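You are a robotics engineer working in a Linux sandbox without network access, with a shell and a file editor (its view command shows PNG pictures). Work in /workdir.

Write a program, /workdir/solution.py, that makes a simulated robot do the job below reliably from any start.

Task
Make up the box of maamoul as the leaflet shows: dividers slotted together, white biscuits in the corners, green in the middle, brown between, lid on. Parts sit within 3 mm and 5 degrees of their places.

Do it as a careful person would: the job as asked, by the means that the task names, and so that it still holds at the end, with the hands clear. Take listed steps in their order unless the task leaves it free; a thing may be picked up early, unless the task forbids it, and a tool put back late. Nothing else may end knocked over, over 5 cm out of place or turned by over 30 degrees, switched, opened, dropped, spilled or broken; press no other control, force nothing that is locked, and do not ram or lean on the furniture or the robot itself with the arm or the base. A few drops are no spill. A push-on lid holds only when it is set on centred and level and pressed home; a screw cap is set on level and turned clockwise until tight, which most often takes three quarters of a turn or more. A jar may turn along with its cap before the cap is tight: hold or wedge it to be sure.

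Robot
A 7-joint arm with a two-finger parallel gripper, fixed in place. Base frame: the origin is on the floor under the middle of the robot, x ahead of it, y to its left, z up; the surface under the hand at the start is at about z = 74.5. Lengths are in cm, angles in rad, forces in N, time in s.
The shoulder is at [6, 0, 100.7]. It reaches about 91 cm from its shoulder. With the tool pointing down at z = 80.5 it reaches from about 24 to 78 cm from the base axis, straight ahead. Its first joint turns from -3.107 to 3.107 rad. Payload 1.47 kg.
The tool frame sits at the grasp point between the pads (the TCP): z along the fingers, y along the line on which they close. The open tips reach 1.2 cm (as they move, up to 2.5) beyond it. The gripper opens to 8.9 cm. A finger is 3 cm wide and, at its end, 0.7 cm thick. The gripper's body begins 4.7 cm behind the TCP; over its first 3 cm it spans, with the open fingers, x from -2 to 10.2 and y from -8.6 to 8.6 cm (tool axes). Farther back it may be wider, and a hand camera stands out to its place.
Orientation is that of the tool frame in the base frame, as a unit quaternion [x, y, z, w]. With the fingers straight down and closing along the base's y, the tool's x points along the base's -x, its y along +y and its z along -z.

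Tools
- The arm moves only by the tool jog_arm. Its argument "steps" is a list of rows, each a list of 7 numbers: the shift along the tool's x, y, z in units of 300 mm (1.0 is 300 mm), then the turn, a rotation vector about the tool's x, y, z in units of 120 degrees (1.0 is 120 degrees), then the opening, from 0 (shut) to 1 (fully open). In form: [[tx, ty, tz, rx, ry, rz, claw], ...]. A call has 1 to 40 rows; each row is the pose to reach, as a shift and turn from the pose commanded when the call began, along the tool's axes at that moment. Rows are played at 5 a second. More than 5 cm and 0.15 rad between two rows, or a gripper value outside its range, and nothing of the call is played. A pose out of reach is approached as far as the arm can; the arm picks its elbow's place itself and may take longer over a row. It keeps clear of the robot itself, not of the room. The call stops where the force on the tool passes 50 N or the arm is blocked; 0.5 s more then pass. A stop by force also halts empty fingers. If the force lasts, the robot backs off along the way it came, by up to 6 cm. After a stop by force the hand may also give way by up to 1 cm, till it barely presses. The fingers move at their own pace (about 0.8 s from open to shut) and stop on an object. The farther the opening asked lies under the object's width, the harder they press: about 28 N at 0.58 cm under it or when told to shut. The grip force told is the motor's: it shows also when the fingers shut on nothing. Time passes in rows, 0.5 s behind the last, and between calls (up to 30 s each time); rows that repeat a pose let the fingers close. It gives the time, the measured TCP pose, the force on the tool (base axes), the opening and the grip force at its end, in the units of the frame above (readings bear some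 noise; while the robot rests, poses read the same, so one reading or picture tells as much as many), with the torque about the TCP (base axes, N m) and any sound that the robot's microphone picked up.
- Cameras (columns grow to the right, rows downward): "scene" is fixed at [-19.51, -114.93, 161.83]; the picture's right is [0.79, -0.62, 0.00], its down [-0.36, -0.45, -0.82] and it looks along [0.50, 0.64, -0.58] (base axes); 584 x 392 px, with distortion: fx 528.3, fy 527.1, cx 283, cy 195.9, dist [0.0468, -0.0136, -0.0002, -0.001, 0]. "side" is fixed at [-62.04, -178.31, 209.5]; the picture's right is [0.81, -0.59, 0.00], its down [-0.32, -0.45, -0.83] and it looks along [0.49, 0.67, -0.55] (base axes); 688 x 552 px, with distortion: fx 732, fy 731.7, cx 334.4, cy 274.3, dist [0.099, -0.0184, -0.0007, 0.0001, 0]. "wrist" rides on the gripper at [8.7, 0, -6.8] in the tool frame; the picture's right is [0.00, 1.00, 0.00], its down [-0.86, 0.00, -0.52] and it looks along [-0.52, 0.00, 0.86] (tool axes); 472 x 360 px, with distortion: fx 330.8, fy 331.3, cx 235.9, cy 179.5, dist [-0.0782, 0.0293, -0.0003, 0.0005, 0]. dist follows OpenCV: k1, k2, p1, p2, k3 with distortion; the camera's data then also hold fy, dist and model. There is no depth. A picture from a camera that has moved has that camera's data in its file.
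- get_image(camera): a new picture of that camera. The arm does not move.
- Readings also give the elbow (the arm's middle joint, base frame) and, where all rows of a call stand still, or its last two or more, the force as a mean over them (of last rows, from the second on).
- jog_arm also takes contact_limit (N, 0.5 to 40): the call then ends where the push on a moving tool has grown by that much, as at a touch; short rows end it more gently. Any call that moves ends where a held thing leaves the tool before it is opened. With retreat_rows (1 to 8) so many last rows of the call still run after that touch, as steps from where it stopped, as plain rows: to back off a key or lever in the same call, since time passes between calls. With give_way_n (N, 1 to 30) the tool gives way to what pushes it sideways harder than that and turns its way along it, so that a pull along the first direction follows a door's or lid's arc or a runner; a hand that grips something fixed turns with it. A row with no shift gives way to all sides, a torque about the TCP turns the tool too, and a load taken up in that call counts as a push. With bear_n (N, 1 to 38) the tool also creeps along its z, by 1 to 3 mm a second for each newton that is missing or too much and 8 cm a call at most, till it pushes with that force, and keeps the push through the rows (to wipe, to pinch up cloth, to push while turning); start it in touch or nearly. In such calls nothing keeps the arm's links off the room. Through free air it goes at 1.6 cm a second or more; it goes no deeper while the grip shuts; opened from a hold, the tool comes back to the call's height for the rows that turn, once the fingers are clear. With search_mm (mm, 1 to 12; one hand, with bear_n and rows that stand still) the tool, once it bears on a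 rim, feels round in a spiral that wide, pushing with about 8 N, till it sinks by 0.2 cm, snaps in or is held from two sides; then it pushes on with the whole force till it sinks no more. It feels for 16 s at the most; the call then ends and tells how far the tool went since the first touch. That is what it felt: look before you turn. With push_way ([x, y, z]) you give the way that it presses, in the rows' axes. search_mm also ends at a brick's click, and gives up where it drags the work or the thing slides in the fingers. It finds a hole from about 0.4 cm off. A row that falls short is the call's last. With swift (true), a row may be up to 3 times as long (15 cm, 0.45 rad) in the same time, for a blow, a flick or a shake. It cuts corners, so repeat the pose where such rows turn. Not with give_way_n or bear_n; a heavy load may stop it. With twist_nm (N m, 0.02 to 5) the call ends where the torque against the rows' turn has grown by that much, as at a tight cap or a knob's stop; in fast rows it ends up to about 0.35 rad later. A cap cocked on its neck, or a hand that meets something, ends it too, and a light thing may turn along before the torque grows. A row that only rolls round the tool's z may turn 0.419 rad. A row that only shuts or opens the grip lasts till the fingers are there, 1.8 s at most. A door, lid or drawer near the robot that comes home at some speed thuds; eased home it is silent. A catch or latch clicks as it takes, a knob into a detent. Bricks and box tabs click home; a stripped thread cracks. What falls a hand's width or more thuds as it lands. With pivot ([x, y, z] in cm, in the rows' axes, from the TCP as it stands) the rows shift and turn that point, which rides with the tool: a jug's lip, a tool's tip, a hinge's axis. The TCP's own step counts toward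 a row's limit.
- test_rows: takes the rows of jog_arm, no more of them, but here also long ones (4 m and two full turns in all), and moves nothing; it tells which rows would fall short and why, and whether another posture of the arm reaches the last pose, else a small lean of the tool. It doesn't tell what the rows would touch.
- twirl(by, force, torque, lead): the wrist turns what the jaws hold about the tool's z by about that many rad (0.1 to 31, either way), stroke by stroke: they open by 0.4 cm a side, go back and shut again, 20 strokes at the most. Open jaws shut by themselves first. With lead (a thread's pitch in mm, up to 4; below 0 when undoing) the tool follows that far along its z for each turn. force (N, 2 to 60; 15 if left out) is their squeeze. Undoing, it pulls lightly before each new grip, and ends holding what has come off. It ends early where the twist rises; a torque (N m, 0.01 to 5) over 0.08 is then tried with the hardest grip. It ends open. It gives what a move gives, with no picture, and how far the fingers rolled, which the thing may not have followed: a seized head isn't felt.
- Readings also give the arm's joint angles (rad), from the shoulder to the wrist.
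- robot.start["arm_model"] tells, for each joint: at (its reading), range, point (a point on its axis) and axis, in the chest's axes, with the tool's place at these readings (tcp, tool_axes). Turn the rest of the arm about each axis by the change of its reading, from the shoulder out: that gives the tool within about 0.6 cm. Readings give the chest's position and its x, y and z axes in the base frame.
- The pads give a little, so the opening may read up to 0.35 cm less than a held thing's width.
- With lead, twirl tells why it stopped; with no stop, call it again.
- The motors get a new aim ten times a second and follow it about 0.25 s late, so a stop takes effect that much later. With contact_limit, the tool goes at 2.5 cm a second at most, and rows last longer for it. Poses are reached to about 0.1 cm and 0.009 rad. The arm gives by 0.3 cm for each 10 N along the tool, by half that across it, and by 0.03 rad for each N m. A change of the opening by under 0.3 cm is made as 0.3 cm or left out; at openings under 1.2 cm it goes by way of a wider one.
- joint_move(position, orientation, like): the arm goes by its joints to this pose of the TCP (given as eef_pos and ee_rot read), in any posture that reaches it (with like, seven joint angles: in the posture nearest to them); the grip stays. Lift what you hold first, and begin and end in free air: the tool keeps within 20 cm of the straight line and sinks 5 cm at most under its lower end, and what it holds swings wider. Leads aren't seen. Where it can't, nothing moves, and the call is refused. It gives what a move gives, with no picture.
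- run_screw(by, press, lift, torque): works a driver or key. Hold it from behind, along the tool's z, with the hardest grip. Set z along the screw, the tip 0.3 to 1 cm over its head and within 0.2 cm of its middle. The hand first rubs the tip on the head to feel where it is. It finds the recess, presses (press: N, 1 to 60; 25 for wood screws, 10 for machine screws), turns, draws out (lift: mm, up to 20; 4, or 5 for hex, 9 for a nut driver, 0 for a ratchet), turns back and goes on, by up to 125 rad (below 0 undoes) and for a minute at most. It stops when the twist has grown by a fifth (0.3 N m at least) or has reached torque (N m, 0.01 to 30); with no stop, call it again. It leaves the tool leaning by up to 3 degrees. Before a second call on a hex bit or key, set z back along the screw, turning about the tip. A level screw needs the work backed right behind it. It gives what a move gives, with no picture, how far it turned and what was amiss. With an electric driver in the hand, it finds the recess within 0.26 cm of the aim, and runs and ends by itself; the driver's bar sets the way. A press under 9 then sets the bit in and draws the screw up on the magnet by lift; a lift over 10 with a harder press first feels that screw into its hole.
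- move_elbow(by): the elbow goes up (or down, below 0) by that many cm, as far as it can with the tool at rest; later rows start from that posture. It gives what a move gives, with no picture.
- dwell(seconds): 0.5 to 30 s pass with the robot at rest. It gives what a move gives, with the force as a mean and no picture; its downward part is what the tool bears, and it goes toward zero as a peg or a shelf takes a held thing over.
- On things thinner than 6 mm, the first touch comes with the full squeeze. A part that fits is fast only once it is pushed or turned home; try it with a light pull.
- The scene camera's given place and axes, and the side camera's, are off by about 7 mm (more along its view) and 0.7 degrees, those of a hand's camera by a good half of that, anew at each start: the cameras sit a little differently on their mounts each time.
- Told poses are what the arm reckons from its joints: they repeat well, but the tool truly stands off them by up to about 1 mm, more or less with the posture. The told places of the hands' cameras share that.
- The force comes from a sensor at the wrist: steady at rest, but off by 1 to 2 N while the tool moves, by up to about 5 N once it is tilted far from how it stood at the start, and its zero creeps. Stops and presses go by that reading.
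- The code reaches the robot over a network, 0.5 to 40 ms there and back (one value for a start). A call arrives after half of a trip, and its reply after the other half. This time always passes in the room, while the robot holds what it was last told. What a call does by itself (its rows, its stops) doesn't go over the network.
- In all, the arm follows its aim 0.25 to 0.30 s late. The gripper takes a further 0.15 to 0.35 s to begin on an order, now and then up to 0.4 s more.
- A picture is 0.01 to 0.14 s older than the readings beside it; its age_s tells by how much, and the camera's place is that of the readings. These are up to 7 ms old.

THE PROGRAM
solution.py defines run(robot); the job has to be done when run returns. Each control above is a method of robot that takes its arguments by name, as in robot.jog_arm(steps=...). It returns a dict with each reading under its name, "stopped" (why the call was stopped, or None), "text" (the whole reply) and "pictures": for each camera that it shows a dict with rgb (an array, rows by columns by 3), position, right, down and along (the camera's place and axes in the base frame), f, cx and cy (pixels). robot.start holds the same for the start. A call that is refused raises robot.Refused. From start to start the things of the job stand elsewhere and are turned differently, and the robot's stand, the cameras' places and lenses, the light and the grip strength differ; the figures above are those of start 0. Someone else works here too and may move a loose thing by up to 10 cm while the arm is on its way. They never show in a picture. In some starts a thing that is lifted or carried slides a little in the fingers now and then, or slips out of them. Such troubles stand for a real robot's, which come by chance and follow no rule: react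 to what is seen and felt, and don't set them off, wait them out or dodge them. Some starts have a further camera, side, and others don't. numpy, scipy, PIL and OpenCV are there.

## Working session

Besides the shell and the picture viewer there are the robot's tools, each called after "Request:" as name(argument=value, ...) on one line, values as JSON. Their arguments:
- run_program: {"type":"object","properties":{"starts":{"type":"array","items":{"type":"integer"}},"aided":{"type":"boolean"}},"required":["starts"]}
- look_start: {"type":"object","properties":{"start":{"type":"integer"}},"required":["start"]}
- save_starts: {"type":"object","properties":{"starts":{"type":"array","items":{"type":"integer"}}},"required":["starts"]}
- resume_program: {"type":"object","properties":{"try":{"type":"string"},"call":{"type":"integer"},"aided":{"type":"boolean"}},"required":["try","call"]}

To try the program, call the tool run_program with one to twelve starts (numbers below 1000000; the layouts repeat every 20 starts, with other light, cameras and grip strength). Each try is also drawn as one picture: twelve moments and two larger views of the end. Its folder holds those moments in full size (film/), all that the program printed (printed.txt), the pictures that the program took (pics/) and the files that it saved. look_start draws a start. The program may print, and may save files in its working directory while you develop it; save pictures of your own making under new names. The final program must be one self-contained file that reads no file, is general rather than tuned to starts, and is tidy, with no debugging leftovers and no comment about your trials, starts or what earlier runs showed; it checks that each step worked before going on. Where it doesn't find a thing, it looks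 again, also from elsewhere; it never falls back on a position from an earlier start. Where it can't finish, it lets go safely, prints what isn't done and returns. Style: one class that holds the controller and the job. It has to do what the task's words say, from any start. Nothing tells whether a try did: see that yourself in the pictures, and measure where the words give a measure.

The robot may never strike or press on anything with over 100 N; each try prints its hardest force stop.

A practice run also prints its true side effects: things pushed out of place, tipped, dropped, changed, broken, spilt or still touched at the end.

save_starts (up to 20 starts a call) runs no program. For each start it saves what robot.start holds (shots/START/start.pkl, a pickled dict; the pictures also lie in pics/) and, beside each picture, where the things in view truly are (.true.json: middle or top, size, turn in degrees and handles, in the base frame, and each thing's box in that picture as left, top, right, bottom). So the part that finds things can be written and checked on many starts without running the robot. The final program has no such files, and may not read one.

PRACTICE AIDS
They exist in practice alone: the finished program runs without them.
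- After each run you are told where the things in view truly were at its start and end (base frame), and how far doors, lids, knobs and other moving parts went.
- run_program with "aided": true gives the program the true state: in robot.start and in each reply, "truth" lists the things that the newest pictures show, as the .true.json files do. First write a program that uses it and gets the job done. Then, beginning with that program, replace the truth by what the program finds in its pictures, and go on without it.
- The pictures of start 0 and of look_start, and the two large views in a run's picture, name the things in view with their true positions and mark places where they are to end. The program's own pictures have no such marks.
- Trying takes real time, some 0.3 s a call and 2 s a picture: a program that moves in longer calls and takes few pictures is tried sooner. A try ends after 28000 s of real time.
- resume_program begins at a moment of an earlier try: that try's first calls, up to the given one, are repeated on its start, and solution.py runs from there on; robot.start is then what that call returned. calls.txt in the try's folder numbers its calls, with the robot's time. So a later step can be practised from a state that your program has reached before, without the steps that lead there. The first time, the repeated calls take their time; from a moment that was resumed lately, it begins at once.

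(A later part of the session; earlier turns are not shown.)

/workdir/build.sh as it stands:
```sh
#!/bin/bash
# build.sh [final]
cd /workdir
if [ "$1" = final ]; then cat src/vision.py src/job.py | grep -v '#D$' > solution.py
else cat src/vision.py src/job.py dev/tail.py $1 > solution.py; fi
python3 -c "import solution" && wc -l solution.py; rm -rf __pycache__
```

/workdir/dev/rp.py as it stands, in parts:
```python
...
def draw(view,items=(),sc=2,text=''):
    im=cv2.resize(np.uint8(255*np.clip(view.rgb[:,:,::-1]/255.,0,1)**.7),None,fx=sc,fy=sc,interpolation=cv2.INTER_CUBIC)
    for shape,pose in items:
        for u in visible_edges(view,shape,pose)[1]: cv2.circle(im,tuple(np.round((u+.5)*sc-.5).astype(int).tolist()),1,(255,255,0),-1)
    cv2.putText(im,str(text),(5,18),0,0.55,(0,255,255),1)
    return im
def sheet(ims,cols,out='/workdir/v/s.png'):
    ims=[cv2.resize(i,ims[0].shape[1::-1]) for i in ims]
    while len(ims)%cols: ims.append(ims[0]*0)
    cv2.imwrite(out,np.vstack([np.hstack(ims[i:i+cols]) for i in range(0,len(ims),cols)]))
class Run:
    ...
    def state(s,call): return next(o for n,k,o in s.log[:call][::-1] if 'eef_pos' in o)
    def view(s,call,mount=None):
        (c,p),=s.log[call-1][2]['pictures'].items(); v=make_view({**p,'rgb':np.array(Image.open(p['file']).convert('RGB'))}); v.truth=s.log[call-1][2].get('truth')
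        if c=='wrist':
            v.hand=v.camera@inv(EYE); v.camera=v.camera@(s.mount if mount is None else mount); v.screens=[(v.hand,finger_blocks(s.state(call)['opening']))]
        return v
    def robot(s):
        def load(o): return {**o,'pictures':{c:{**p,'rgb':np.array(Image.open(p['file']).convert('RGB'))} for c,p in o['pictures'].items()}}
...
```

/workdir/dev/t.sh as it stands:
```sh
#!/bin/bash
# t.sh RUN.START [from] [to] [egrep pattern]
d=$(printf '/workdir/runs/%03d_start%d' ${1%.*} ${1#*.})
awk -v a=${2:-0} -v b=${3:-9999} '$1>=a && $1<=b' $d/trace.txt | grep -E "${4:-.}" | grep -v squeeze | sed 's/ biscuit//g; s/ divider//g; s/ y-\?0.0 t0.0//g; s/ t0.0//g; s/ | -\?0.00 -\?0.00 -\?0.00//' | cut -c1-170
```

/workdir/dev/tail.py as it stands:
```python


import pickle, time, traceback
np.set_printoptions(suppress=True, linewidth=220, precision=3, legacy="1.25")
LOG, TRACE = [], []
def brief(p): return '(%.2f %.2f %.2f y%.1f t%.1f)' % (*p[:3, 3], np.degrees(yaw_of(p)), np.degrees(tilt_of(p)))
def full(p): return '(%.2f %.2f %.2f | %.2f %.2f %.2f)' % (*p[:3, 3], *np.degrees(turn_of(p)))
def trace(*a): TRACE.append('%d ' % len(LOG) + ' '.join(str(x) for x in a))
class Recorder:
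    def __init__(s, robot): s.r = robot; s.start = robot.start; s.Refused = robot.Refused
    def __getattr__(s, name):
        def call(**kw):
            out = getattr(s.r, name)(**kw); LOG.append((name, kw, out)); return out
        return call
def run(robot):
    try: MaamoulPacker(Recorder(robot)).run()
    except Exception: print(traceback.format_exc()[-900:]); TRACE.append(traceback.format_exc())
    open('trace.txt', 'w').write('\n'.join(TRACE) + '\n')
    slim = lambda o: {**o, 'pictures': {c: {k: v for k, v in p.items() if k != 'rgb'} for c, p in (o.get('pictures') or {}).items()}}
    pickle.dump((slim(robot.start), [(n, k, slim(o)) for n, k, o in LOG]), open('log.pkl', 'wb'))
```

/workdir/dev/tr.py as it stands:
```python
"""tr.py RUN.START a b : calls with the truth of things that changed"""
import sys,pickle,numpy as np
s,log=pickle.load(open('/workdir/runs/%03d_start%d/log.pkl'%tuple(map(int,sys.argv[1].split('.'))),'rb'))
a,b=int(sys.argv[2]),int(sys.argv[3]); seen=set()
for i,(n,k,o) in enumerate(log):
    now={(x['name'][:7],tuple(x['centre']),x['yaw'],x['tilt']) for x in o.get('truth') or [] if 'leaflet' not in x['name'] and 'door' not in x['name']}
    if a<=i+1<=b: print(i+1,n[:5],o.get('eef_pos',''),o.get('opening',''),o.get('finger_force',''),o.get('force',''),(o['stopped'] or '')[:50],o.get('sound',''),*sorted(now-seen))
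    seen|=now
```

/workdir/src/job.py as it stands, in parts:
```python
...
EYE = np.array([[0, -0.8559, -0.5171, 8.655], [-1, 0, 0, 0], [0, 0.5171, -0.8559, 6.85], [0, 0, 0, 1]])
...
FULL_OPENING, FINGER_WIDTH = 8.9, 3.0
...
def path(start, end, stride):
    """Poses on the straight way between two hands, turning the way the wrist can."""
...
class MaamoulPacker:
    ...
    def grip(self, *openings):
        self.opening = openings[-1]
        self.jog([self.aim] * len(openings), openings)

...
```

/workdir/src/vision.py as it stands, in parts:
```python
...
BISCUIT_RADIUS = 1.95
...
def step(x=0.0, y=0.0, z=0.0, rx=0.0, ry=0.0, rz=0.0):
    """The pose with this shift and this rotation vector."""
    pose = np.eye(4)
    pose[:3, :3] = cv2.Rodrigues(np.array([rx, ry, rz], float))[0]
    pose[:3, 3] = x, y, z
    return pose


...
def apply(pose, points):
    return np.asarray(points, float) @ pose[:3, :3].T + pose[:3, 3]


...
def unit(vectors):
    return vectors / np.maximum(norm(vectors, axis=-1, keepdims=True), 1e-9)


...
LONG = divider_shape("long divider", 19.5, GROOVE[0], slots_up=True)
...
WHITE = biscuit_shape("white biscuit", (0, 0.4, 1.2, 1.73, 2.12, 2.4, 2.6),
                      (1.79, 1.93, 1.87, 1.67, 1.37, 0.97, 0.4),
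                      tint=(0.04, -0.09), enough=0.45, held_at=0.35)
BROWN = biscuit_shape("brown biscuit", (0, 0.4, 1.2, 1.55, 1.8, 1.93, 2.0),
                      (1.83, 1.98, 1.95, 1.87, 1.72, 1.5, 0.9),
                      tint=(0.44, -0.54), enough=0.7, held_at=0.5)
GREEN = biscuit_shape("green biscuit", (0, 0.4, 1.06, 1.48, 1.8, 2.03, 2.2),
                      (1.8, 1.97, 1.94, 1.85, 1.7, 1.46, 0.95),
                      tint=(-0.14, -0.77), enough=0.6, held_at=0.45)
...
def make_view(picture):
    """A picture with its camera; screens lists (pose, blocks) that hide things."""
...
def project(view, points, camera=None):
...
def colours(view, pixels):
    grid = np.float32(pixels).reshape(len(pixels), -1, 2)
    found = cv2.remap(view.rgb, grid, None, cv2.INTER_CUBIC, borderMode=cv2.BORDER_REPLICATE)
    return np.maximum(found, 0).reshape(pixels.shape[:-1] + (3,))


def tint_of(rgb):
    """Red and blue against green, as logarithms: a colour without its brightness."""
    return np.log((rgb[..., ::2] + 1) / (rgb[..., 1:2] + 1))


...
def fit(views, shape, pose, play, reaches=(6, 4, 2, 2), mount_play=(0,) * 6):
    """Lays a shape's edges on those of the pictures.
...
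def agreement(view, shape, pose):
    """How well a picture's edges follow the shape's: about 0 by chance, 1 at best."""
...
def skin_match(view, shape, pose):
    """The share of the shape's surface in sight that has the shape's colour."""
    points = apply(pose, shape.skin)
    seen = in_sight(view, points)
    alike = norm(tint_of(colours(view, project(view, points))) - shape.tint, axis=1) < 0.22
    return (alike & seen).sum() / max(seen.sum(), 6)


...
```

```bash
cd /workdir; python3 dev/ev.py 18; grep -h TROUBLE runs/018*/trace.txt | cut -c1-60,100-200
```

```text
018_start14 nudges 0 rim 0 search 0 elbow 1 boxmoved 0 squeeze n46 max 2.7 held 2.0..3.0 troubles@[] true .10 .21 .02 .12 .10 .10 .00 .02 .10
018_start15 nudges 0 rim 0 search 0 elbow 0 boxmoved 0 squeeze n45 max 2.4 held 1.2..2.4 troubles@[] true .03 .03 .11 .03 .08 .04 .10 .06 .10
018_start16 nudges 2 rim 0 search 0 elbow 0 boxmoved 0 squeeze n39 max 2.4 held 1.4..2.6 troubles@[] true .21 .16 .13 .07 .17 .12 .10 .06 .10
018_start17 nudges 2 rim 1 search 0 elbow 1 boxmoved 0 squeeze n45 max 2.8 held 1.8..2.7 troubles@[] true .19 .03 .07 .15 .08 .10 .10 .02 .10
018_start18 nudges 0 rim 0 search 0 elbow 1 boxmoved 0 squeeze n43 max 2.6 held 0.8..2.6 troubles@['88', '299'] true .15 .06 .06 .15 .09 .04 .12 .17 .10
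018_start19 nudges 0 rim 1 search 0 elbow 0 boxmoved 0 squeeze n43 max 2.3 held 1.5..2.3 troubles@[] true .12 .16 .10 .13 .12 .00 .10 .11 .10
018_start20 nudges 1 rim 3 search 1 elbow 2 boxmoved 0 squeeze n54 max 2.7 held 1.3..2.4 troubles@['299', '330'] true .20 .22 .10 .14 .00 .10 .00 .14 .10
018_start21 nudges 0 rim 1 search 0 elbow 1 boxmoved 0 squeeze n41 max 2.4 held 1.3..2.6 troubles@[] true .10 .10 .00 .14 .10 .10 .14 .10 .14
018_start22 nudges 1 rim 0 search 0 elbow 0 boxmoved 0 squeeze n36 max 2.9 held 1.4..2.5 troubles@['242'] true .07 .13 .03 .16 .12 .12 .13 .11 .10
018_start27 nudges 1 rim 0 search 0 elbow 1 boxmoved 0 squeeze n50 max 2.6 held 1.8..2.9 troubles@['48'] true .04 .13 .14 .06 .05 .01 .09 .06 .00
018_start30 nudges 1 rim 0 search 0 elbow 0 boxmoved 0 squeeze n55 max 3.1 held 0.7..2.6 troubles@[] true .08 .13 .13 .13 .04 .00 .00 .04 .00
018_start6 nudges 1 rim 0 search 20 elbow 0 boxmoved 0 squeeze n45 max 10.3 held 1.5..4.2 troubles@['259'] true .18 .08 .16 .08 .05 .09 .14
88 TROUBLE stopped in row 4: the held thing left the tool; tne (49.60 -16.01 84.11 y1.4 t12.7) [-0.4, 0.4, 0.1]
299 TROUBLE stopped in row 5: the held thing left the tool; one (49.20 -27.90 85.04 y-29.0 t0.2) [-0.4, 0.0, -0.4]
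299 TROUBLE it does not show in its place (43.44 -14.06 85.4
330 TROUBLE it does not show in its place (43.51 -14.09 85.3
242 TROUBLE the brown biscuit is not where it was (28.04 59.
48 TROUBLE stopped in row 4: the held thing left the tool; tne (51.61 19.24 84.07 y3.8 t12.6) [0.2, 0.1, 0.1]
259 TROUBLE stopped in row 3: the held thing left the tool; one (32.00 55.78 82.17 y128.0 t0.1) [0.6, -0.2, -0.5]
```

```bash
cd /workdir; awk '$1>=245 && $1<=260' runs/018_start6/trace.txt | cut -c1-150; python3 dev/tr.py 18.6 250 259 | cut -c1-200; echo; grep squeeze runs/018_start6/trace.txt | awk '{printf "%s:%s/%s/%s ", $1,$3,$4,$5}'; echo; python3 dev/tr.py 18.18 85 92 | cut -c1-330;  python3 dev/tr.py 18.18 297 303 | cut -c1-250; python3 dev/tr.py 18.27 46 52 | cut -c1-330; bash dev/t.sh 18.20 292 335
```

```text
246 box (53.93 23.85 79.19 y-41.5 t0.0) 0.77
246 seated brown biscuit (0.00 0.07 0.00 | 0.00 0.00 0.00) 0.93
248 found brown biscuit [('(32.11 55.91 74.87 y-0.0 t0.0)', 0.96)]
248 grasp (32.11 55.91 74.87 y-0.0 t0.0) (32.11 55.91 77.69 y128.0 t0.0) 1.45 1.1
248 confirm brown biscuit (32.10 55.89 75.08 y-0.0 t0.0) 0.96
251 confirm brown biscuit (32.11 55.78 75.08 y-0.0 t0.0) 0.95
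253 squeeze 3.95 4.0 0.7
254 squeeze 3.936 4.0 0.7
255 squeeze 3.922 4.0 0.5
256 squeeze 3.908 4.0 1.6
257 squeeze 3.894 4.0 1.4
258 squeeze 3.88 4.0 10.3
259 TROUBLE stopped in row 3: the held thing left the tool; the commanded pose is now the measured one (32.00 55.78 82.17 y128.0 t0.1) [0.6, -0.2, -0.
250 jog_a [31.96, 55.99, 81.12] 4.75 0.0 [0.6, -0.4, -0.5]  
251 get_i      
252 jog_a [32.06, 55.86, 77.94] 4.75 0.0 [0.8, -0.1, -0.5]  
253 jog_a [32.06, 55.86, 77.94] 4.0 0.7 [0.6, -0.2, -0.6]  
254 jog_a [32.06, 55.87, 77.94] 4.0 0.7 [0.7, -0.1, -0.4]  
255 jog_a [32.06, 55.87, 77.94] 4.0 0.5 [0.8, -0.1, -0.3]  
256 jog_a [32.06, 55.87, 77.95] 4.0 1.6 [0.7, 0.0, -0.3]  
257 jog_a [32.07, 55.87, 77.95] 4.0 1.4 [0.7, -0.4, -0.5]  
258 jog_a [32.07, 55.87, 77.96] 4.0 10.3 [0.9, -0.3, -0.3]  
259 jog_a [31.94, 55.84, 82.16] 3.52 0.1 [0.6, -0.2, -0.5] stopped in row 3: the held thing left the tool; th  ('date ma', (1605.3, -395.3, -5999.0), 67.0, 0)

105:3.95/3.92/0.4 106:3.936/3.92/0.0 107:3.922/3.92/0.1 108:3.908/3.92/1.0 109:3.894/3.92/0.6 110:3.88/3.92/2.5 126:3.95/3.95/0.0 127:3.922/3.95/0.0 128:3.894/3.95/1.9 144:3.95/3.95/0.2 145:3.922/3.95/0.1 146:3.894/3.88/0.0 147:3.866/3.92/0.0 148:3.838/3.88/0.5 149:3.824/3.88/0.1 150:3.81/3.88/0.4 151:3.796/3.88/1.6 152:3.782/3.88/1.2 153:3.768/3.88/3.7 169:3.95/3.95/0.2 170:3.922/3.95/1.7 171:3.908/3.95/1.2 172:3.894/3.95/2.1 188:3.95/3.92/0.0 189:3.922/3.92/0.1 190:3.894/3.92/0.0 191:3.866/3.92/1.1 192:3.852/3.92/2.3 215:3.95/3.92/0.6 216:3.936/3.92/0.0 217:3.922/3.95/0.1 218:3.908/3.95/0.1 219:3.894/3.92/1.4 220:3.88/3.92/0.5 221:3.866/3.92/1.7 222:3.852/3.92/3.4 237:3.95/4.0/0.5 238:3.936/4.0/2.0 253:3.95/4.0/0.7 254:3.936/4.0/0.7 255:3.922/4.0/0.5 256:3.908/4.0/1.6 257:3.894/4.0/1.4 258:3.88/4.0/10.3 
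85 jog_a [49.75, -17.51, 78.28] 1.79 0.1 [-0.4, 0.2, 0.2]  
86 jog_a [49.75, -17.5, 78.29] 0.38 25.9 [-0.3, 0.3, 0.3]   ('short d', (49.1, -17.5, 76.3), 1.0, 0)
87 jog_a [49.75, -17.47, 79.56] 0.38 26.0 [-0.4, 0.3, -0.1]   ('short d', (49.1, -17.5, 77.6), 1.0, 0)
88 jog_a [49.64, -15.94, 84.12] 0.0 22.4 [-0.4, 0.4, 0.1] stopped in row 4: the held thing left the tool; th 
89 jog_a [46.96, 12.03, 91.34] 0.0 21.7 [-0.6, 0.1, 0.1]  
90 get_i      
91 jog_a [48.69, -15.57, 98.58] 8.9 0.0 [-0.5, 0.3, 0.3]  
92 get_i      
297 jog_a [49.39, -30.11, 79.24] 4.48 0.2 [-0.8, 0.1, -0.4]  
298 jog_a [49.39, -30.12, 79.26] 2.4 28.1 [-0.7, 0.0, -0.3]   ('inlaid ', (49.4, -30.1, 76.6), 1.0, 0)
299 jog_a [49.24, -27.83, 85.05] 0.0 23.1 [-0.4, 0.0, -0.4] stopped in row 5: the held thing left the tool; th  ('inlaid ', (49.5, -30.2, 76.6), 1.0, 0)
300 jog_a [48.66, 5.13, 99.8] 0.0 22.7 [-0.6, -0.2, -0.1]  
301 get_i      
302 jog_a [47.21, 4.94, 103.11] 8.9 0.0 [-0.4, -0.2, -0.3]  
303 get_i      
46 jog_a [51.63, 20.22, 78.45] 0.38 26.3 [0.3, 0.5, 0.5]   ('long di', (49.5, 20.3, 76.3), 0.0, 0)
47 jog_a [51.64, 20.24, 79.64] 0.38 26.2 [0.8, 0.3, 0.1]   ('long di', (49.5, 20.3, 77.5), 0.0, 0)
48 jog_a [51.55, 19.32, 84.05] 0.0 22.6 [0.2, 0.1, 0.1] stopped in row 4: the held thing left the tool; th  ('long di', (49.7, 20.2, 76.3), 0.0, 1)
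49 jog_a [53.03, -0.86, 91.45] 0.0 21.9 [-0.1, 0.2, -0.1]   ('long di', (49.7, 20.2, 76.3), 0.0, 0)
50 get_i      
51 jog_a [49.26, 15.13, 98.66] 8.9 0.1 [0.3, 1.0, 0.6]  
52 get_i      
293 held brown (-0.02 0.01 0.06) 0.73 3.95 1.9
293 box (47.53 -22.01 79.18 y-90.4) 0.81
295 release (-0.03 -0.05 -0.04 | 0.24 -0.08 0.25)
299 box (47.56 -22.03 79.15 y-90.4) 0.82
299 seated brown (-0.09 0.01 0.00) 0.89
299 TROUBLE it does not show in its place (43.44 -14.06 85.49 y-20.5 t17.3) [0.3, -0.6, 0.6]
301 box (47.56 -22.06 79.17 y-90.4) 0.82
301 seated brown (-0.11 0.02 0.00) 0.88
303 found green [('(56.61 4.88 75.31)', 0.96)]
303 grasp (56.61 4.88 75.31) (56.61 4.88 78.08 y74.3) 1.44 1.2
303 confirm green (56.64 4.83 75.07) 0.96
306 confirm green (56.61 4.82 75.07) 0.95
314 held green (0.06 0.00 0.05) 0.85 3.95 2.1
314 box (47.52 -22.05 79.18 y-90.4) 0.85
316 release (0.03 0.00 0.04 | 0.07 -0.14 -0.03)
320 box (47.54 -22.04 79.15 y-90.4) 0.76
320 seated green (-0.03 -0.07 0.00) 0.94
322 box (47.55 -22.01 79.14 y-90.4) 0.75
322 seated white (-0.10 -0.01 0.00) 0.76
322 seated white (-0.12 -0.18 0.00) 0.88
322 seated white (-0.04 -0.58 0.00) 0.54
322 seated white (0.05 -0.06 0.00) 0.81
322 seated brown (0.67 -0.91 0.00) 0.36
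322 seated brown (-0.79 -0.17 0.00) 0.32
322 seated brown (-0.10 -0.08 0.00) 0.84
322 seated brown (-0.04 0.01 0.00) 0.86
322 seated green (-0.10 -0.12 0.00) 0.93
324 box (47.53 -22.04 79.15 y-90.5) 0.82
324 seated white (-0.05 -0.07 0.00) 0.85
326 box (47.53 -22.01 79.13 y-90.4) 0.8
326 seated brown (-0.01 -0.02 0.00) 0.91
328 box (47.53 -22.03 79.14 y-90.4) 0.76
328 seated brown (-0.03 0.03 0.00) 0.88
330 box (47.54 -22.03 79.17 y-90.4) 0.81
330 seated brown (-0.09 0.00 0.00) 0.9
330 TROUBLE it does not show in its place (43.51 -14.09 85.39 y-20.5 t17.2) [0.5, -1.0, 0.5]
332 box (47.54 -22.02 79.16 y-90.4) 0.79
332 seated brown (-0.14 0.04 0.00) 0.89
334 found lid [('(44.77 -58.52 76.18 y172.1)', 0.97)]
```

```bash
cd /workdir && cat > dev/sq.py <<'E'
import glob,re,pickle,numpy as np,sys
S=[]
for d in sorted(sum([glob.glob('runs/%03d_*'%int(r)) for r in sys.argv[1:]],[])):
    s,log=pickle.load(open(d+'/log.pkl','rb')); t=open(d+'/trace.txt').read()
    last=-9; kind=None
    for l in t.split('\n'):
        w=l.split()
        if len(w)>2 and w[1]=='confirm': kind=w[2]
        if len(w)>1 and w[1]=='squeeze':
            c=int(w[0])
            if c!=last+1: S.append(dict(run=d[5:],kind=kind,seq=[]))
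            S[-1]['seq'].append([float(x) for x in w[2:5]]); last=c
            after=[]
            for n,k,o in log[c:]:
                if n=='jog_arm':
                    if abs(k['steps'][-1][6]*8.9-float(w[2]))>.002: break
                    after.append((o['finger_force'],o['opening']))
            S[-1]['after']=after
pickle.dump(S,open('/tmp/sq.pkl','wb'))
import matplotlib; matplotlib.use('Agg')
E
sed -i '$d' dev/sq.py; python3 dev/sq.py 17 18; python3 - <<'E'
import pickle,numpy as np,cv2
S=pickle.load(open('/tmp/sq.pkl','rb')); print(len(S))
print('reading sd',np.sqrt(np.mean([np.var([a[0] for a in s['after']],ddof=1) for s in S if len(s['after'])>2])), 'opening sd',np.sqrt(np.mean([np.var([a[1] for a in s['after']],ddof=1) for s in S if len(s['after'])>2])))
m=np.array([np.mean([a[0] for a in s['after']]) for s in S if len(s['after'])>2]); print(np.round(np.sort(m),1))
im=np.full((700,1500,3),255,np.uint8)
for j,k in enumerate(('white','brown','green')):
    ss=[s for s in S if s['kind']==k]
    print(k,'final ask',np.round(np.percentile([s['seq'][-1][0] for s in ss],[0,10,50,90,100]),3),'opening',np.percentile([s['seq'][-1][1] for s in ss],[0,10,50,90,100]))
    for s in ss:
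        for a,o,f in s['seq']:
            cv2.circle(im,(int(20+(3.97-a)*3000+np.random.randn()*4),int(680-f*60+np.random.randn())),2,[(0,0,0),(0,0,255),(0,160,0)][j],-1)
            cv2.circle(im,(int(1050+(s['seq'][-1][1]-a)*3000+np.random.randn()*3),int(680-f*60+np.random.randn())),2,[(0,0,0),(0,0,255),(0,160,0)][j],-1)
for x in (750,900,1050,1200,1350): cv2.line(im,(x,0),(x,700),(200,200,200))
cv2.imwrite('/workdir/v/sq.png',im)
for r in sorted({s['run'] for s in S}): print(r,[(round(s['seq'][-1][0]-3.9,2)) for s in S if s['run']==r],round(np.mean([s['seq'][-1][1]-s['seq'][-1][0] for s in S if s['run']==r]),3))
E
```

```text
152
reading sd 0.3074498110480242 opening sd 2.299901619744881e-16
[1.1 1.3 1.3 1.4 1.4 1.4 1.5 1.5 1.5 1.5 1.6 1.6 1.6 1.6 1.6 1.7 1.7 1.7
 1.7 1.7 1.7 1.7 1.7 1.7 1.8 1.8 1.8 1.8 1.8 1.8 1.8 1.8 1.8 1.8 1.8 1.8
 1.8 1.8 1.8 1.8 1.8 1.9 1.9 1.9 1.9 1.9 1.9 1.9 1.9 1.9 1.9 1.9 1.9 1.9
 1.9 1.9 2.  2.  2.  2.  2.  2.  2.  2.  2.  2.  2.  2.1 2.1 2.1 2.1 2.1
 2.1 2.1 2.1 2.1 2.1 2.1 2.1 2.1 2.1 2.1 2.1 2.1 2.1 2.1 2.2 2.2 2.2 2.2
 2.2 2.2 2.2 2.2 2.2 2.2 2.2 2.2 2.2 2.2 2.2 2.3 2.3 2.3 2.3 2.3 2.3 2.3
 2.3 2.3 2.3 2.3 2.3 2.3 2.3 2.4 2.4 2.4 2.4 2.4 2.4 2.4 2.4 2.4 2.4 2.4
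 2.4 2.4 2.4 2.4 2.4 2.4 2.4 2.4 2.4 2.5 2.5 2.5 2.5 2.5 2.5 2.6 2.6 2.6
 2.6 2.7 2.7 2.7 2.9 3.  3.8]
white final ask [3.768 3.81  3.866 3.922 3.95 ] opening [3.83  3.87  3.91  3.973 4.02 ]
brown final ask [3.796 3.82  3.894 3.936 3.95 ] opening [3.82  3.887 3.95  4.    4.02 ]
green final ask [3.81  3.845 3.901 3.929 3.936] opening [3.86  3.895 3.96  4.005 4.01 ]
017_start11 [0.01, -0.01, -0.08, -0.06, 0.01, -0.03, 0.04, 0.02, 0.01] 0.057
017_start12 [-0.03, -0.05, -0.09, 0.02, -0.06, 0.02, -0.01, -0.06, -0.01] 0.053
017_start13 [-0.06, 0.02, -0.09, 0.02, -0.03, -0.08, 0.02, -0.01, 0.04] 0.055
017_start8 [-0.03, -0.09, -0.05, -0.06, 0.01, -0.08, 0.02, -0.02, -0.09] 0.063
017_start9 [-0.02, -0.06, -0.09, -0.03, 0.04, -0.09, 0.04, -0.1, 0.01] 0.071
018_start14 [-0.09, -0.02, -0.06, 0.01, -0.01, -0.06, 0.04, 0.02, 0.02] 0.062
018_start15 [-0.03, 0.01, -0.09, -0.1, -0.03, -0.09, 0.05, 0.01, 0.02] 0.05
018_start16 [-0.09, -0.02, -0.01, 0.01, 0.02, 0.01, 0.01, -0.03, 0.04] 0.048
018_start17 [-0.06, -0.03, -0.05, 0.01, 0.04, -0.03, 0.02, -0.1, -0.01] 0.07
018_start18 [-0.05, -0.09, -0.01, 0.05, -0.06, -0.01, -0.02, 0.01, -0.03] 0.043
018_start19 [-0.01, -0.06, 0.02, -0.03, -0.03, -0.03, 0.02, -0.1, -0.06] 0.068
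018_start20 [-0.06, -0.01, -0.08, -0.08, -0.03, -0.03, -0.09, -0.01, -0.01] 0.052
018_start21 [-0.06, -0.09, -0.03, 0.04, 0.05, 0.05, -0.1, -0.02, 0.02] 0.075
018_start22 [-0.08, -0.01, -0.03, 0.02, -0.01, 0.02, -0.01, 0.02, 0.02] 0.064
018_start27 [-0.06, -0.03, 0.04, -0.09, 0.02, -0.01, -0.06, -0.06, -0.05] 0.052
018_start30 [-0.05, -0.02, -0.08, -0.03, -0.03, -0.03, 0.02, -0.08, -0.01] 0.055
018_start6 [-0.02, -0.01, -0.13, -0.01, -0.05, -0.05, 0.04, -0.02] 0.073
```

View /workdir/v/sq.png

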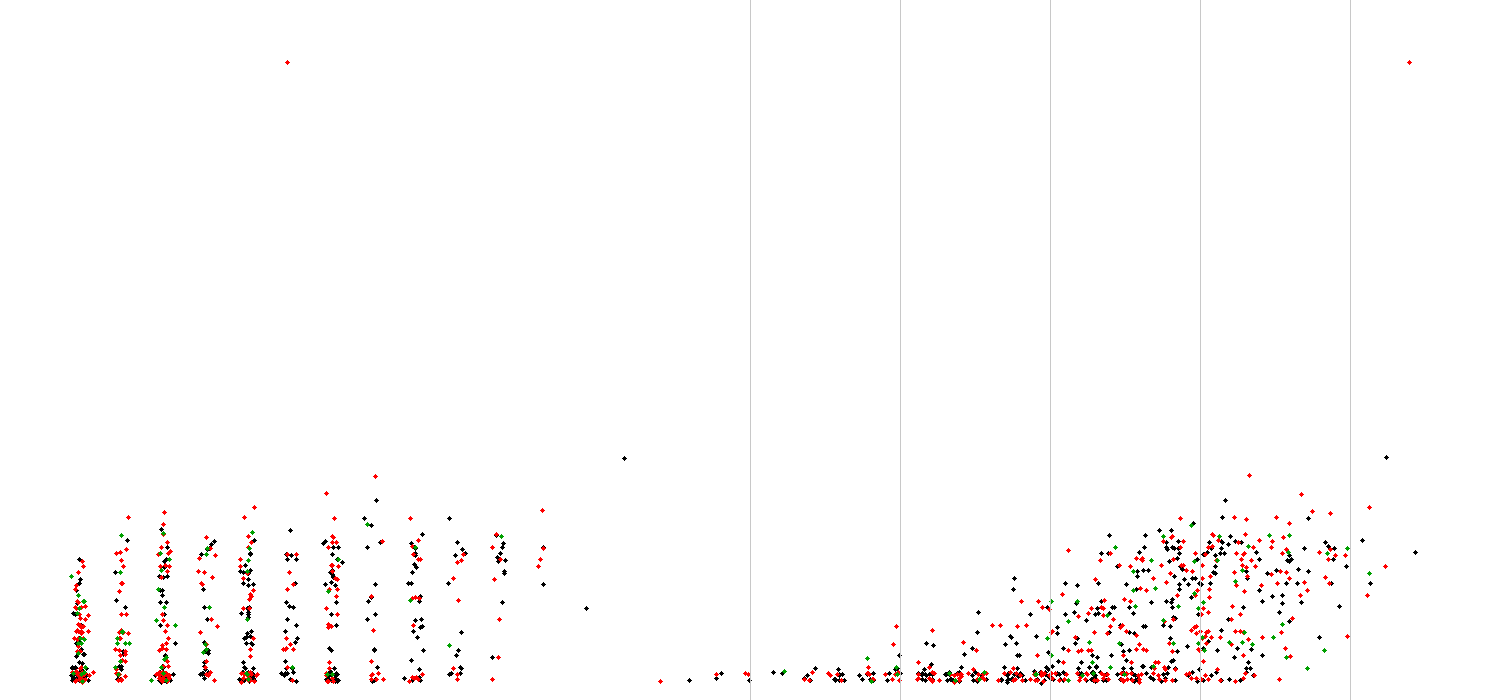

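```bash
cd /workdir; python3 - <<'E'
import sys; sys.path.insert(0,'dev')
from rp import *
R=Run('18.20')
sheet([draw(R.view(i),(),1.4,i) for i in (299,301,322)],3)
out={}
for d in sorted(glob.glob('runs/01[78]_*')):
    n=d[5:8]+'.'+d.split('start')[1]; R=Run(n); box=None; k=0
    for l in R.trace.split('\n'):
        w=l.replace('(','').replace(')','').split()
        if len(w)>2 and w[1]=='seated' and w[3]=='biscuit' and float(w[-1])>.6 and R.trace.count('\n'+w[0]+' seated')==1:
            v=R.view(int(w[0])); sh={'white':WHITE,'brown':BROWN,'green':GREEN}[w[2]]
            eye,along=v.camera[:3,3],v.camera[:3,2]; c=eye+along*(75.15-eye[2])/along[2]
            cells=[box@step(6.4*i,5.8*j,-4) for i in (-1,0,1) for j in (-1,0,1) if (abs(i)+abs(j))=={'white':2,'brown':1,'green':0}[w[2]]]
            c=c+3*unit(v.hand[:3,0]*[1,1,0]); p=min(cells,key=lambda p:norm(p[:3,3]-c)); p=fit([v],sh,p,(1,1,0,0,0,0),(9,5,3))[0]
            t=tint_of(colours(v,project(v,apply(p,sh.skin))))
            out.setdefault(w[2],[]).append((round(skin_match(v,sh,p),2),n,w[0],*np.round(np.median(t,0),2)))
        if len(w)>2 and w[1]=='box': box=step(*map(float,w[2:5]),rz=np.radians(float(w[5][1:])))
for k,v in out.items(): a=np.array([x[3:] for x in v]); print(k,len(v),sorted(v)[:5],a.min(0),np.median(a,0),a.max(0))
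E
```

```text
white 82 [(0.88, '018.30', '147', 0.13, -0.19), (0.92, '018.20', '218', 0.11, -0.15), (0.92, '018.30', '170', 0.11, -0.16), (0.96, '017.12', '137', 0.09, -0.14), (0.96, '018.18', '154', 0.05, -0.14)] [-0.1 -0.2] [ 0.04 -0.11] [ 0.13 -0.03]
brown 83 [(0.71, '018.20', '332', 0.51, -0.66), (0.75, '018.20', '299', 0.5, -0.6), (0.75, '018.20', '330', 0.5, -0.59), (0.79, '018.20', '328', 0.51, -0.63), (0.83, '017.13', '212', 0.46, -0.59)] [ 0.28 -0.66] [ 0.44 -0.57] [ 0.51 -0.44]
green 18 [(1.0, '017.11', '271', -0.18, -0.77), (1.0, '017.11', '278', -0.18, -0.76), (1.0, '017.12', '262', -0.1, -0.82), (1.0, '017.13', '261', -0.13, -0.85), (1.0, '017.8', '292', -0.31, -0.7)] [-0.31 -0.86] [-0.15 -0.79] [-0.07 -0.7 ]
```

View /workdir/v/s.png

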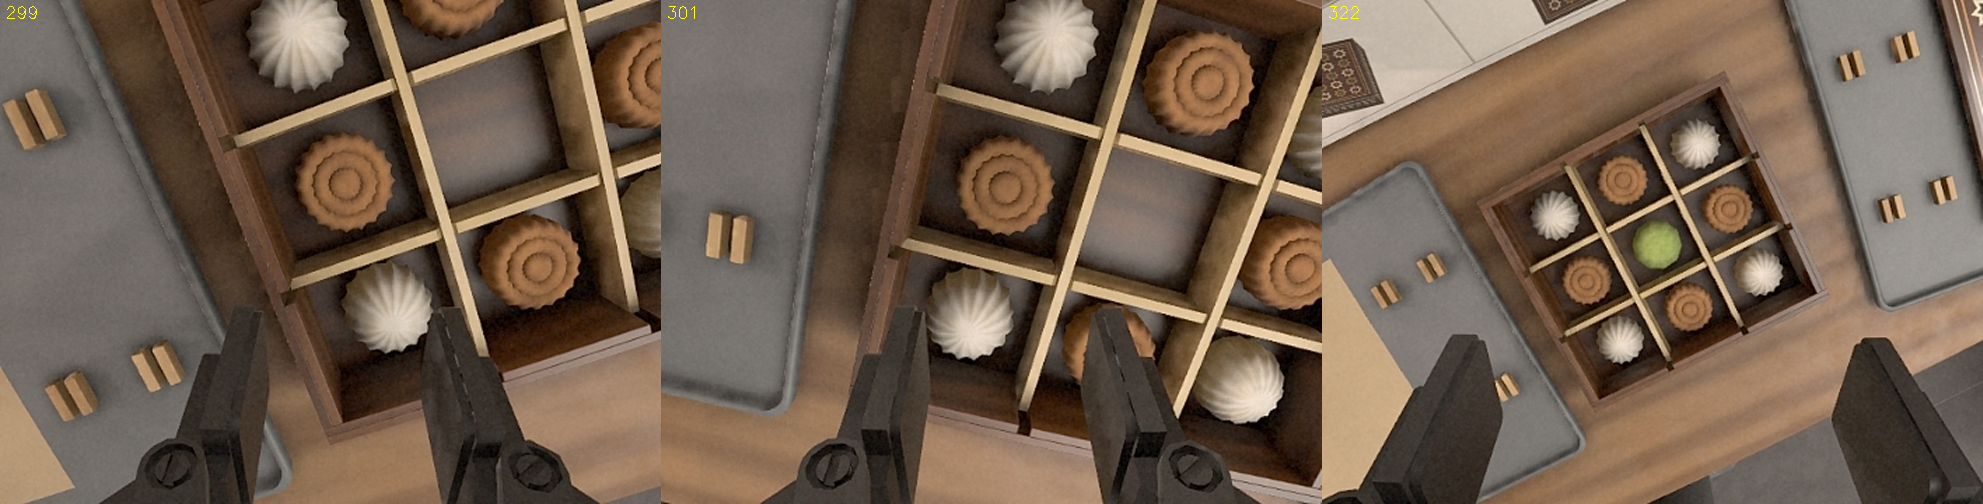

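```bash
cd /workdir && cat > dev/cast.py <<'E'
import sys; sys.path.insert(0,'dev')
from rp import *
def fing(v,o):
    pts=apply(v.hand,[(x,s*(o/2+y),z) for s in (1,-1) for x in (-.5,.5,1) for y in (0.05,0.3) for z in (-.5,0,.5,1)])
    return np.median(tint_of(colours(v,project(v,pts))),0)
for d in sorted(glob.glob('runs/01[578]_*')):
    n=d[5:8]+'.'+d.split('start')[1]; R=Run(n); o=[n]
    for name,sh in (('white',WHITE),('brown',BROWN),('green',GREEN),('long',LONG)):
        m=re.search(r"(\d+) found %s \w+ \[\('\((\S+) (\S+) (\S+) y(\S+)"%name,R.trace)
        if not m: continue
        v=R.view(int(m[1])); p=step(*map(float,m.group(2,3,4)),rz=np.radians(float(m[5])))
        o.append('%s %5.2f %5.2f (%.2f)'%(name[0],*np.median(tint_of(colours(v,project(v,apply(p,sh.skin)))),0),skin_match(v,sh,p)))
    F=[fing(R.view(c),R.state(c)['opening']) for c in R.pics[1:8]]
    print(*o,'fing %5.2f %5.2f'%tuple(np.mean(F,0)),np.round(np.std(F,0),2))
F=[]
for s in range(40):
    st=pickle.load(open(f'shots/{s}/start.pkl','rb')); v=make_view(st['pictures']['wrist']); v.hand=v.camera@inv(EYE); F.append(fing(v,8.9))
F=np.array(F); print(F.mean(0),F.std(0),F.min(0),F.max(0))
E
python3 dev/cast.py; cat dev/bs.py | head -30
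```

```text
015.2 w  0.05 -0.07 (1.00) b  0.46 -0.55 (1.00) l  0.15 -0.28 (1.00) fing  0.14 -0.11 [0.03 0.02]
015.3 w  0.02 -0.08 (1.00) b  0.42 -0.58 (1.00) g -0.18 -0.78 (1.00) l  0.11 -0.30 (1.00) fing  0.07 -0.12 [0.03 0.03]
015.4 w  0.07 -0.10 (1.00) b  0.46 -0.54 (0.96) g -0.12 -0.76 (1.00) l  0.17 -0.34 (1.00) fing  0.13 -0.14 [0.03 0.03]
015.5 w  0.07 -0.13 (1.00) b  0.48 -0.63 (0.96) g -0.14 -0.82 (1.00) l  0.16 -0.34 (1.00) fing  0.14 -0.17 [0.03 0.03]
017.11 w  0.02 -0.07 (1.00) b  0.41 -0.52 (1.00) g -0.19 -0.73 (1.00) l  0.12 -0.29 (1.00) fing  0.07 -0.09 [0.02 0.04]
017.12 w  0.09 -0.15 (1.00) b  0.50 -0.66 (1.00) g -0.09 -0.82 (1.00) l  0.18 -0.33 (1.00) fing  0.15 -0.19 [0.02 0.02]
017.13 w  0.05 -0.12 (1.00) b  0.43 -0.57 (0.96) g -0.14 -0.81 (1.00) l  0.16 -0.34 (1.00) fing  0.12 -0.18 [0.03 0.03]
017.6 fing  0.07 -0.11 [0.02 0.02]
017.8 w -0.10 -0.02 (1.00) b  0.29 -0.48 (1.00) g -0.31 -0.69 (0.96) l  0.00 -0.24 (1.00) fing -0.09 -0.05 [0.03 0.03]
017.9 w -0.02 -0.02 (1.00) b  0.38 -0.48 (1.00) g -0.23 -0.69 (1.00) l  0.09 -0.26 (1.00) fing  0.02 -0.04 [0.02 0.03]
018.14 w  0.02 -0.03 (1.00) b  0.41 -0.52 (1.00) g -0.18 -0.70 (1.00) l  0.12 -0.24 (1.00) fing  0.07 -0.05 [0.02 0.02]
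018.15 w  0.01 -0.06 (1.00) b  0.42 -0.52 (1.00) g -0.18 -0.74 (1.00) l  0.11 -0.29 (1.00) fing  0.08 -0.09 [0.03 0.03]
018.16 w  0.06 -0.14 (1.00) b  0.47 -0.61 (0.96) g -0.13 -0.84 (1.00) l  0.14 -0.34 (1.00) fing  0.10 -0.17 [0.02 0.03]
018.17 w  0.01 -0.10 (1.00) b  0.42 -0.57 (1.00) g -0.17 -0.78 (1.00) l  0.11 -0.33 (1.00) fing  0.05 -0.13 [0.02 0.03]
018.18 w  0.04 -0.12 (1.00) b  0.45 -0.61 (1.00) g -0.15 -0.82 (1.00) l  0.14 -0.35 (1.00) fing  0.10 -0.17 [0.03 0.04]
018.19 w  0.05 -0.11 (1.00) b  0.45 -0.56 (1.00) g -0.14 -0.79 (1.00) l  0.16 -0.34 (1.00) fing  0.13 -0.17 [0.02 0.04]
018.20 w  0.12 -0.14 (1.00) b  0.55 -0.65 (0.83) g -0.05 -0.83 (1.00) l  0.23 -0.42 (1.00) fing  0.19 -0.19 [0.02 0.02]
018.21 w  0.06 -0.14 (1.00) b  0.45 -0.63 (0.96) g -0.13 -0.82 (1.00) l  0.15 -0.38 (1.00) fing  0.13 -0.19 [0.02 0.01]
018.22 w  0.05 -0.09 (1.00) b  0.45 -0.57 (0.96) g -0.15 -0.77 (1.00) l  0.15 -0.30 (1.00) fing  0.13 -0.15 [0.03 0.04]
018.27 w  0.04 -0.07 (1.00) b  0.45 -0.55 (0.92) g -0.15 -0.74 (1.00) l  0.14 -0.30 (1.00) fing  0.10 -0.11 [0.03 0.03]
018.30 w  0.09 -0.15 (1.00) b  0.48 -0.58 (0.92) g -0.06 -0.81 (1.00) l  0.16 -0.38 (1.00) fing  0.16 -0.18 [0.01 0.02]
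018.6 w  0.02 -0.07 (1.00) b  0.42 -0.52 (1.00) l  0.12 -0.29 (1.00) fing  0.07 -0.09 [0.02 0.02]
[ 0.086 -0.124] [0.053 0.053] [-0.128 -0.238] [ 0.198 -0.015]
import sys; sys.path.insert(0,'/workdir/dev')
from rp import *
K={'walnut':WHITE,'date':BROWN,'pistachio':GREEN}
D=[o for f in sorted(glob.glob('/workdir/dev/bset_*.pkl')) for o in pickle.load(open(f,'rb'))]
RR={n:Run(n) for n in {o[0] for o in D}}; VV={}
def V(n,i):
    if (n,i) not in VV:
        v=RR[n].view(i); b=next((x for x in v.truth if x['name']=='inlaid box'),None)
        if b:
            v.screens.append((step(*b['centre'][:2],79.1,rz=np.radians(b['yaw'])),BOX.blocks))
        for x in v.truth:
            if x['name'].endswith('divider'): v.screens.append((step(*x['centre'][:2],x['centre'][2]+1.3,rz=np.radians(x['yaw'])),(LONG if 'long' in x['name'] else SHORT).blocks))
        VV[n,i]=v
    return VV[n,i]
D=[o for o in D if not o[3] or len(visible_edges(V(*o[:2]),K[o[2]],o[4])[0])>=30]
```

```bash
cd /workdir && python3 - <<'E'
import sys; sys.path.insert(0,'dev')
from ed import F
V=F('src/vision.py')
V.r('''    alike = norm(tint_of(colours(view, project(view, points))) - shape.tint, axis=1) < 0.22
    return (alike & seen).sum() / max(seen.sum(), 6)''','''    return (has_colour(colours(view, project(view, points)), shape) & seen).sum() / max(seen.sum(), 6)''')
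V.r('''def visible_edges(''','''def has_colour(rgb, shape):
    return norm(tint_of(rgb) - shape.tint, axis=-1) < 0.2 + 0.12 * norm(shape.tint)


def visible_edges(''')
V.r('tint=(0.44, -0.54)','tint=(0.44, -0.57)').w()
J=F('src/job.py')
J.r('''def bearing(pose):''','''def colour_balance(view, hand, opening):
    """The gains that take a camera's colour cast away, judged by the grey fingers."""
    points = [(x, s * (opening / 2 + 0.15), z) for s in (1, -1)
              for x in np.linspace(-0.5, 1, 7) for z in np.linspace(-0.5, 1, 7)]
    tint = np.median(tint_of(colours(view, project(view, apply(hand, points)))), axis=0)
    red, blue = np.exp(0.8 * (FINGER_TINT - tint))
    return np.float32([red, 1, blue])


def bearing(pose):''')
J.r('FULL_OPENING, FINGER_WIDTH = 8.9, 3.0','FULL_OPENING, FINGER_WIDTH, FINGER_TINT = 8.9, 3.0, (0.1, -0.125)')
J.r('''        self.hand = make_view(robot.start["pictures"]["wrist"]).camera @ inv(EYE)
''','''        view = make_view(robot.start["pictures"]["wrist"])
        self.hand = view.camera @ inv(EYE)
        self.balance = colour_balance(view, self.hand, robot.start["opening"])
''')
J.r('''        view.camera = view.camera @ self.mount
        view.screens''','''        view.camera = view.camera @ self.mount
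        view.rgb *= self.balance
        view.screens''')
J.r('''        pose, _ = fit([view], shape, self.box @ seat, play, (14, 9, 5, 3, 2))
''','''        pose = max((fit([view], shape, self.box @ seat, play, reaches)[0]
                    for reaches in ((14, 9, 5, 3, 2), (5, 4, 3, 2))),
                   key=lambda p: agreement(view, shape, p))
''')
J.d('squeeze_gently','''
    def squeeze_gently(self):
        """Closes on a biscuit a hair's breadth at a time until it is just held."""
        width, touched = 2 * BISCUIT_RADIUS + 0.07, False
        while width > 3.5:
            # The fingers make no small moves, so each width is reached from a wider one.
            self.grip(width + 0.34, width)
            forces = [self.state["finger_force"]]
            if forces[0] > 0.55:
                forces += [self.robot.dwell(seconds=0.5)["finger_force"] for _ in range(2)]
                touched = True
            trace("squeeze", round(width, 3), self.state["opening"], round(np.mean(forces), 2))  #D
            if np.mean(forces) > 1.15:
                return
            width -= 0.012 if touched else 0.022
''')
J.w()
R=F('dev/rp.py')
R.r("v.hand=v.camera@inv(EYE);","v.rgb*=s.balance; v.hand=v.camera@inv(EYE);")
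R.r("s.mount=np.eye(4)\n","s.mount=np.eye(4)\n        p=s.start['pictures']['wrist']; v=make_view({**p,'rgb':np.array(Image.open(p['file']).convert('RGB'))}); s.balance=colour_balance(v,v.camera@inv(EYE),s.start['opening'])\n").w()
E
./build.sh && python3 dev/cast.py | cut -c1-95 | head -22 | sed -n '1p;4p;6p;9p;10p;17p;21p'; cat dev/x3.py | head -40
```

```text
1105 solution.py
015.2 w  0.06 -0.10 (1.00) b  0.46 -0.57 (1.00) l  0.16 -0.31 (1.00) fing  0.14 -0.13 [0.03 0.0
015.5 w  0.03 -0.05 (1.00) b  0.44 -0.55 (1.00) g -0.17 -0.74 (1.00) l  0.12 -0.26 (1.00) fing 
017.12 w  0.01 -0.05 (1.00) b  0.42 -0.56 (1.00) g -0.17 -0.72 (1.00) l  0.10 -0.23 (1.00) fing
017.8 w  0.07 -0.09 (1.00) b  0.47 -0.56 (1.00) g -0.13 -0.77 (1.00) l  0.18 -0.32 (1.00) fing 
017.9 w  0.04 -0.09 (1.00) b  0.44 -0.55 (1.00) g -0.16 -0.76 (1.00) l  0.15 -0.33 (1.00) fing 
018.20 w  0.07 -0.10 (1.00) b  0.50 -0.61 (0.96) g -0.10 -0.79 (1.00) l  0.18 -0.38 (1.00) fing
018.30 w  0.03 -0.09 (1.00) b  0.43 -0.52 (1.00) g -0.12 -0.75 (1.00) l  0.10 -0.32 (1.00) fing

def experiment(self):
    self.rest()
    self.box = np.eye(4)
    T = [x for x in self.robot.start["truth"] if x["name"].endswith("maamoul")]
    pick = [T[0], T[1], T[4], T[8]]
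    for n, t in enumerate(pick):
        self.opening = 5.0
        p = facing(step(*t["centre"][:2], 75.0))
        self.travel(raised(p, 0.4 + 2.32 + 3.2))
        t = min((x for x in self.robot.get_image(camera="wrist")["truth"] if x["name"] == t["name"]), key=lambda x: norm(np.subtract(x["centre"], t["centre"])))
        p = facing(step(*t["centre"][:2], 75.0))
        self.go(raised(p, 0.4 + 2.32 + 3.2)); self.feel(raised(p, 0.4 + 2.32), 3)
        out = []
        for w in np.arange(3.97, 3.7, -0.01):
            fs = []
            for pre in (0.45, 0.45, 0.33):
                self.grip(w + pre, w)
                fs.append(self.state["finger_force"])
            self.jog([self.aim] * 5)
            out.append("%.2f:%s>%s" % (w, "/".join(map(str, fs)), self.state["finger_force"]))
            if max(fs) > 9: break
        trace("CURVE", t["name"], self.state["opening"], " ".join(out))
        self.grip(5.0)
        if n % 2:
            r = self.robot.twirl(by=-0.1, force=3, lead=-1)
            trace("TWIRL", r["text"][:90], r["opening"], r["finger_force"], r["eef_pos"], r["stopped"], r["text"][-200:])
            self.note(r, self.aim); self.aim = self.hand
            self.grip(5.0)
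        self.rise(10)
MaamoulPacker.run = experiment
```

```bash
cd /workdir && python3 - <<'E'
import pickle,re,numpy as np
for d in ('014_start1','014_start10','015_start2'):
    s,log=pickle.load(open(f'runs/{d}/log.pkl','rb'))
    for i,(n,k,o) in enumerate(log):
        if o.get('stopped') and 'left' in o['stopped'] and len(k['steps'])>3:
            print(d,i+1,o['stopped'][:18],log[i-1][2]['eef_pos'],log[i-1][2]['finger_force'],o['eef_pos'],round(o['time']-log[i-1][2]['time'],2),o.get('sound'))
            print('   rows',np.round(np.array(k['steps'])[:6,:3]*30,1).tolist())
            A={tuple(x['centre']) for j in range(i-12,i) for x in log[j][2].get('truth') or [] if x['name'].endswith('maamoul')}
            print('   ',{(tuple(x['centre']),x['tilt']) for j in range(i,min(i+6,len(log))) for x in log[j][2].get('truth') or [] if x['name'].endswith('maamoul') and tuple(x['centre']) not in A})
E
```

```text
014_start1 140 stopped in row 7:  [48.34, 32.49, 77.99] 2.6 [50.31, 25.83, 83.63] 1.9 None
   rows [[-0.0, 0.0, -1.9], [-0.0, 0.0, -3.8], [-0.0, 0.0, -5.6], [-0.0, 0.0, -5.6], [-1.2, 2.3, -5.6], [-2.3, 4.6, -5.6]]
    {((48.8, 32.5, 76.3), 0), ((45.2, 33.4, 76.3), 0)}
014_start10 175 stopped in row 9:  [28.28, 74.85, 77.82] 5.1 [32.38, 63.87, 83.69] 2.3 None
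   rows [[0.7, -0.0, -1.8], [1.3, -0.0, -3.6], [2.0, -0.0, -5.4], [2.0, -0.0, -5.4], [-0.4, 0.4, -6.3], [-2.7, 0.7, -7.1]]
    {((28.1, 68.5, 77.0), 87), ((32.6, 70.9, 76.0), 0), ((27.0, 65.4, 76.0), 0)}
015_start2 110 stopped in row 4:  [17.3, 48.62, 77.92] 12.7 [17.34, 48.54, 83.48] 1.1 None
   rows [[0.0, -0.0, -1.9], [0.0, -0.0, -3.8], [0.0, -0.0, -5.6], [0.0, -0.0, -5.6], [-1.2, 2.3, -5.6], [-2.3, 4.6, -5.6]]
    {((1177.3, 32.3, -5998.7), 0)}
015_start2 153 stopped in row 5:  [18.31, 59.17, 77.91] 4.1 [18.6, 58.74, 83.53] 1.4 None
   rows [[-0.0, -0.0, -1.9], [-0.0, -0.0, -3.8], [-0.0, -0.0, -5.6], [-0.0, -0.0, -5.6], [-2.1, 1.3, -5.6], [-4.3, 2.6, -5.6]]
    {((18.3, 58.7, 76.3), 0)}
015_start2 165 stopped in row 2:  [18.21, 59.16, 77.94] 12.5 [18.17, 59.15, 79.64] 0.8 None
   rows [[0.0, 0.0, -1.9], [0.0, 0.0, -3.7], [0.0, 0.0, -5.6], [0.0, 0.0, -5.6], [-2.0, 1.5, -5.6], [-4.0, 3.0, -5.6]]
    {((1248.1, -38.4, -5998.7), 0)}
```

```bash
cd /workdir && ./build.sh final && grep -n "trace\|#D" solution.py
```

```text
1064 solution.py
```

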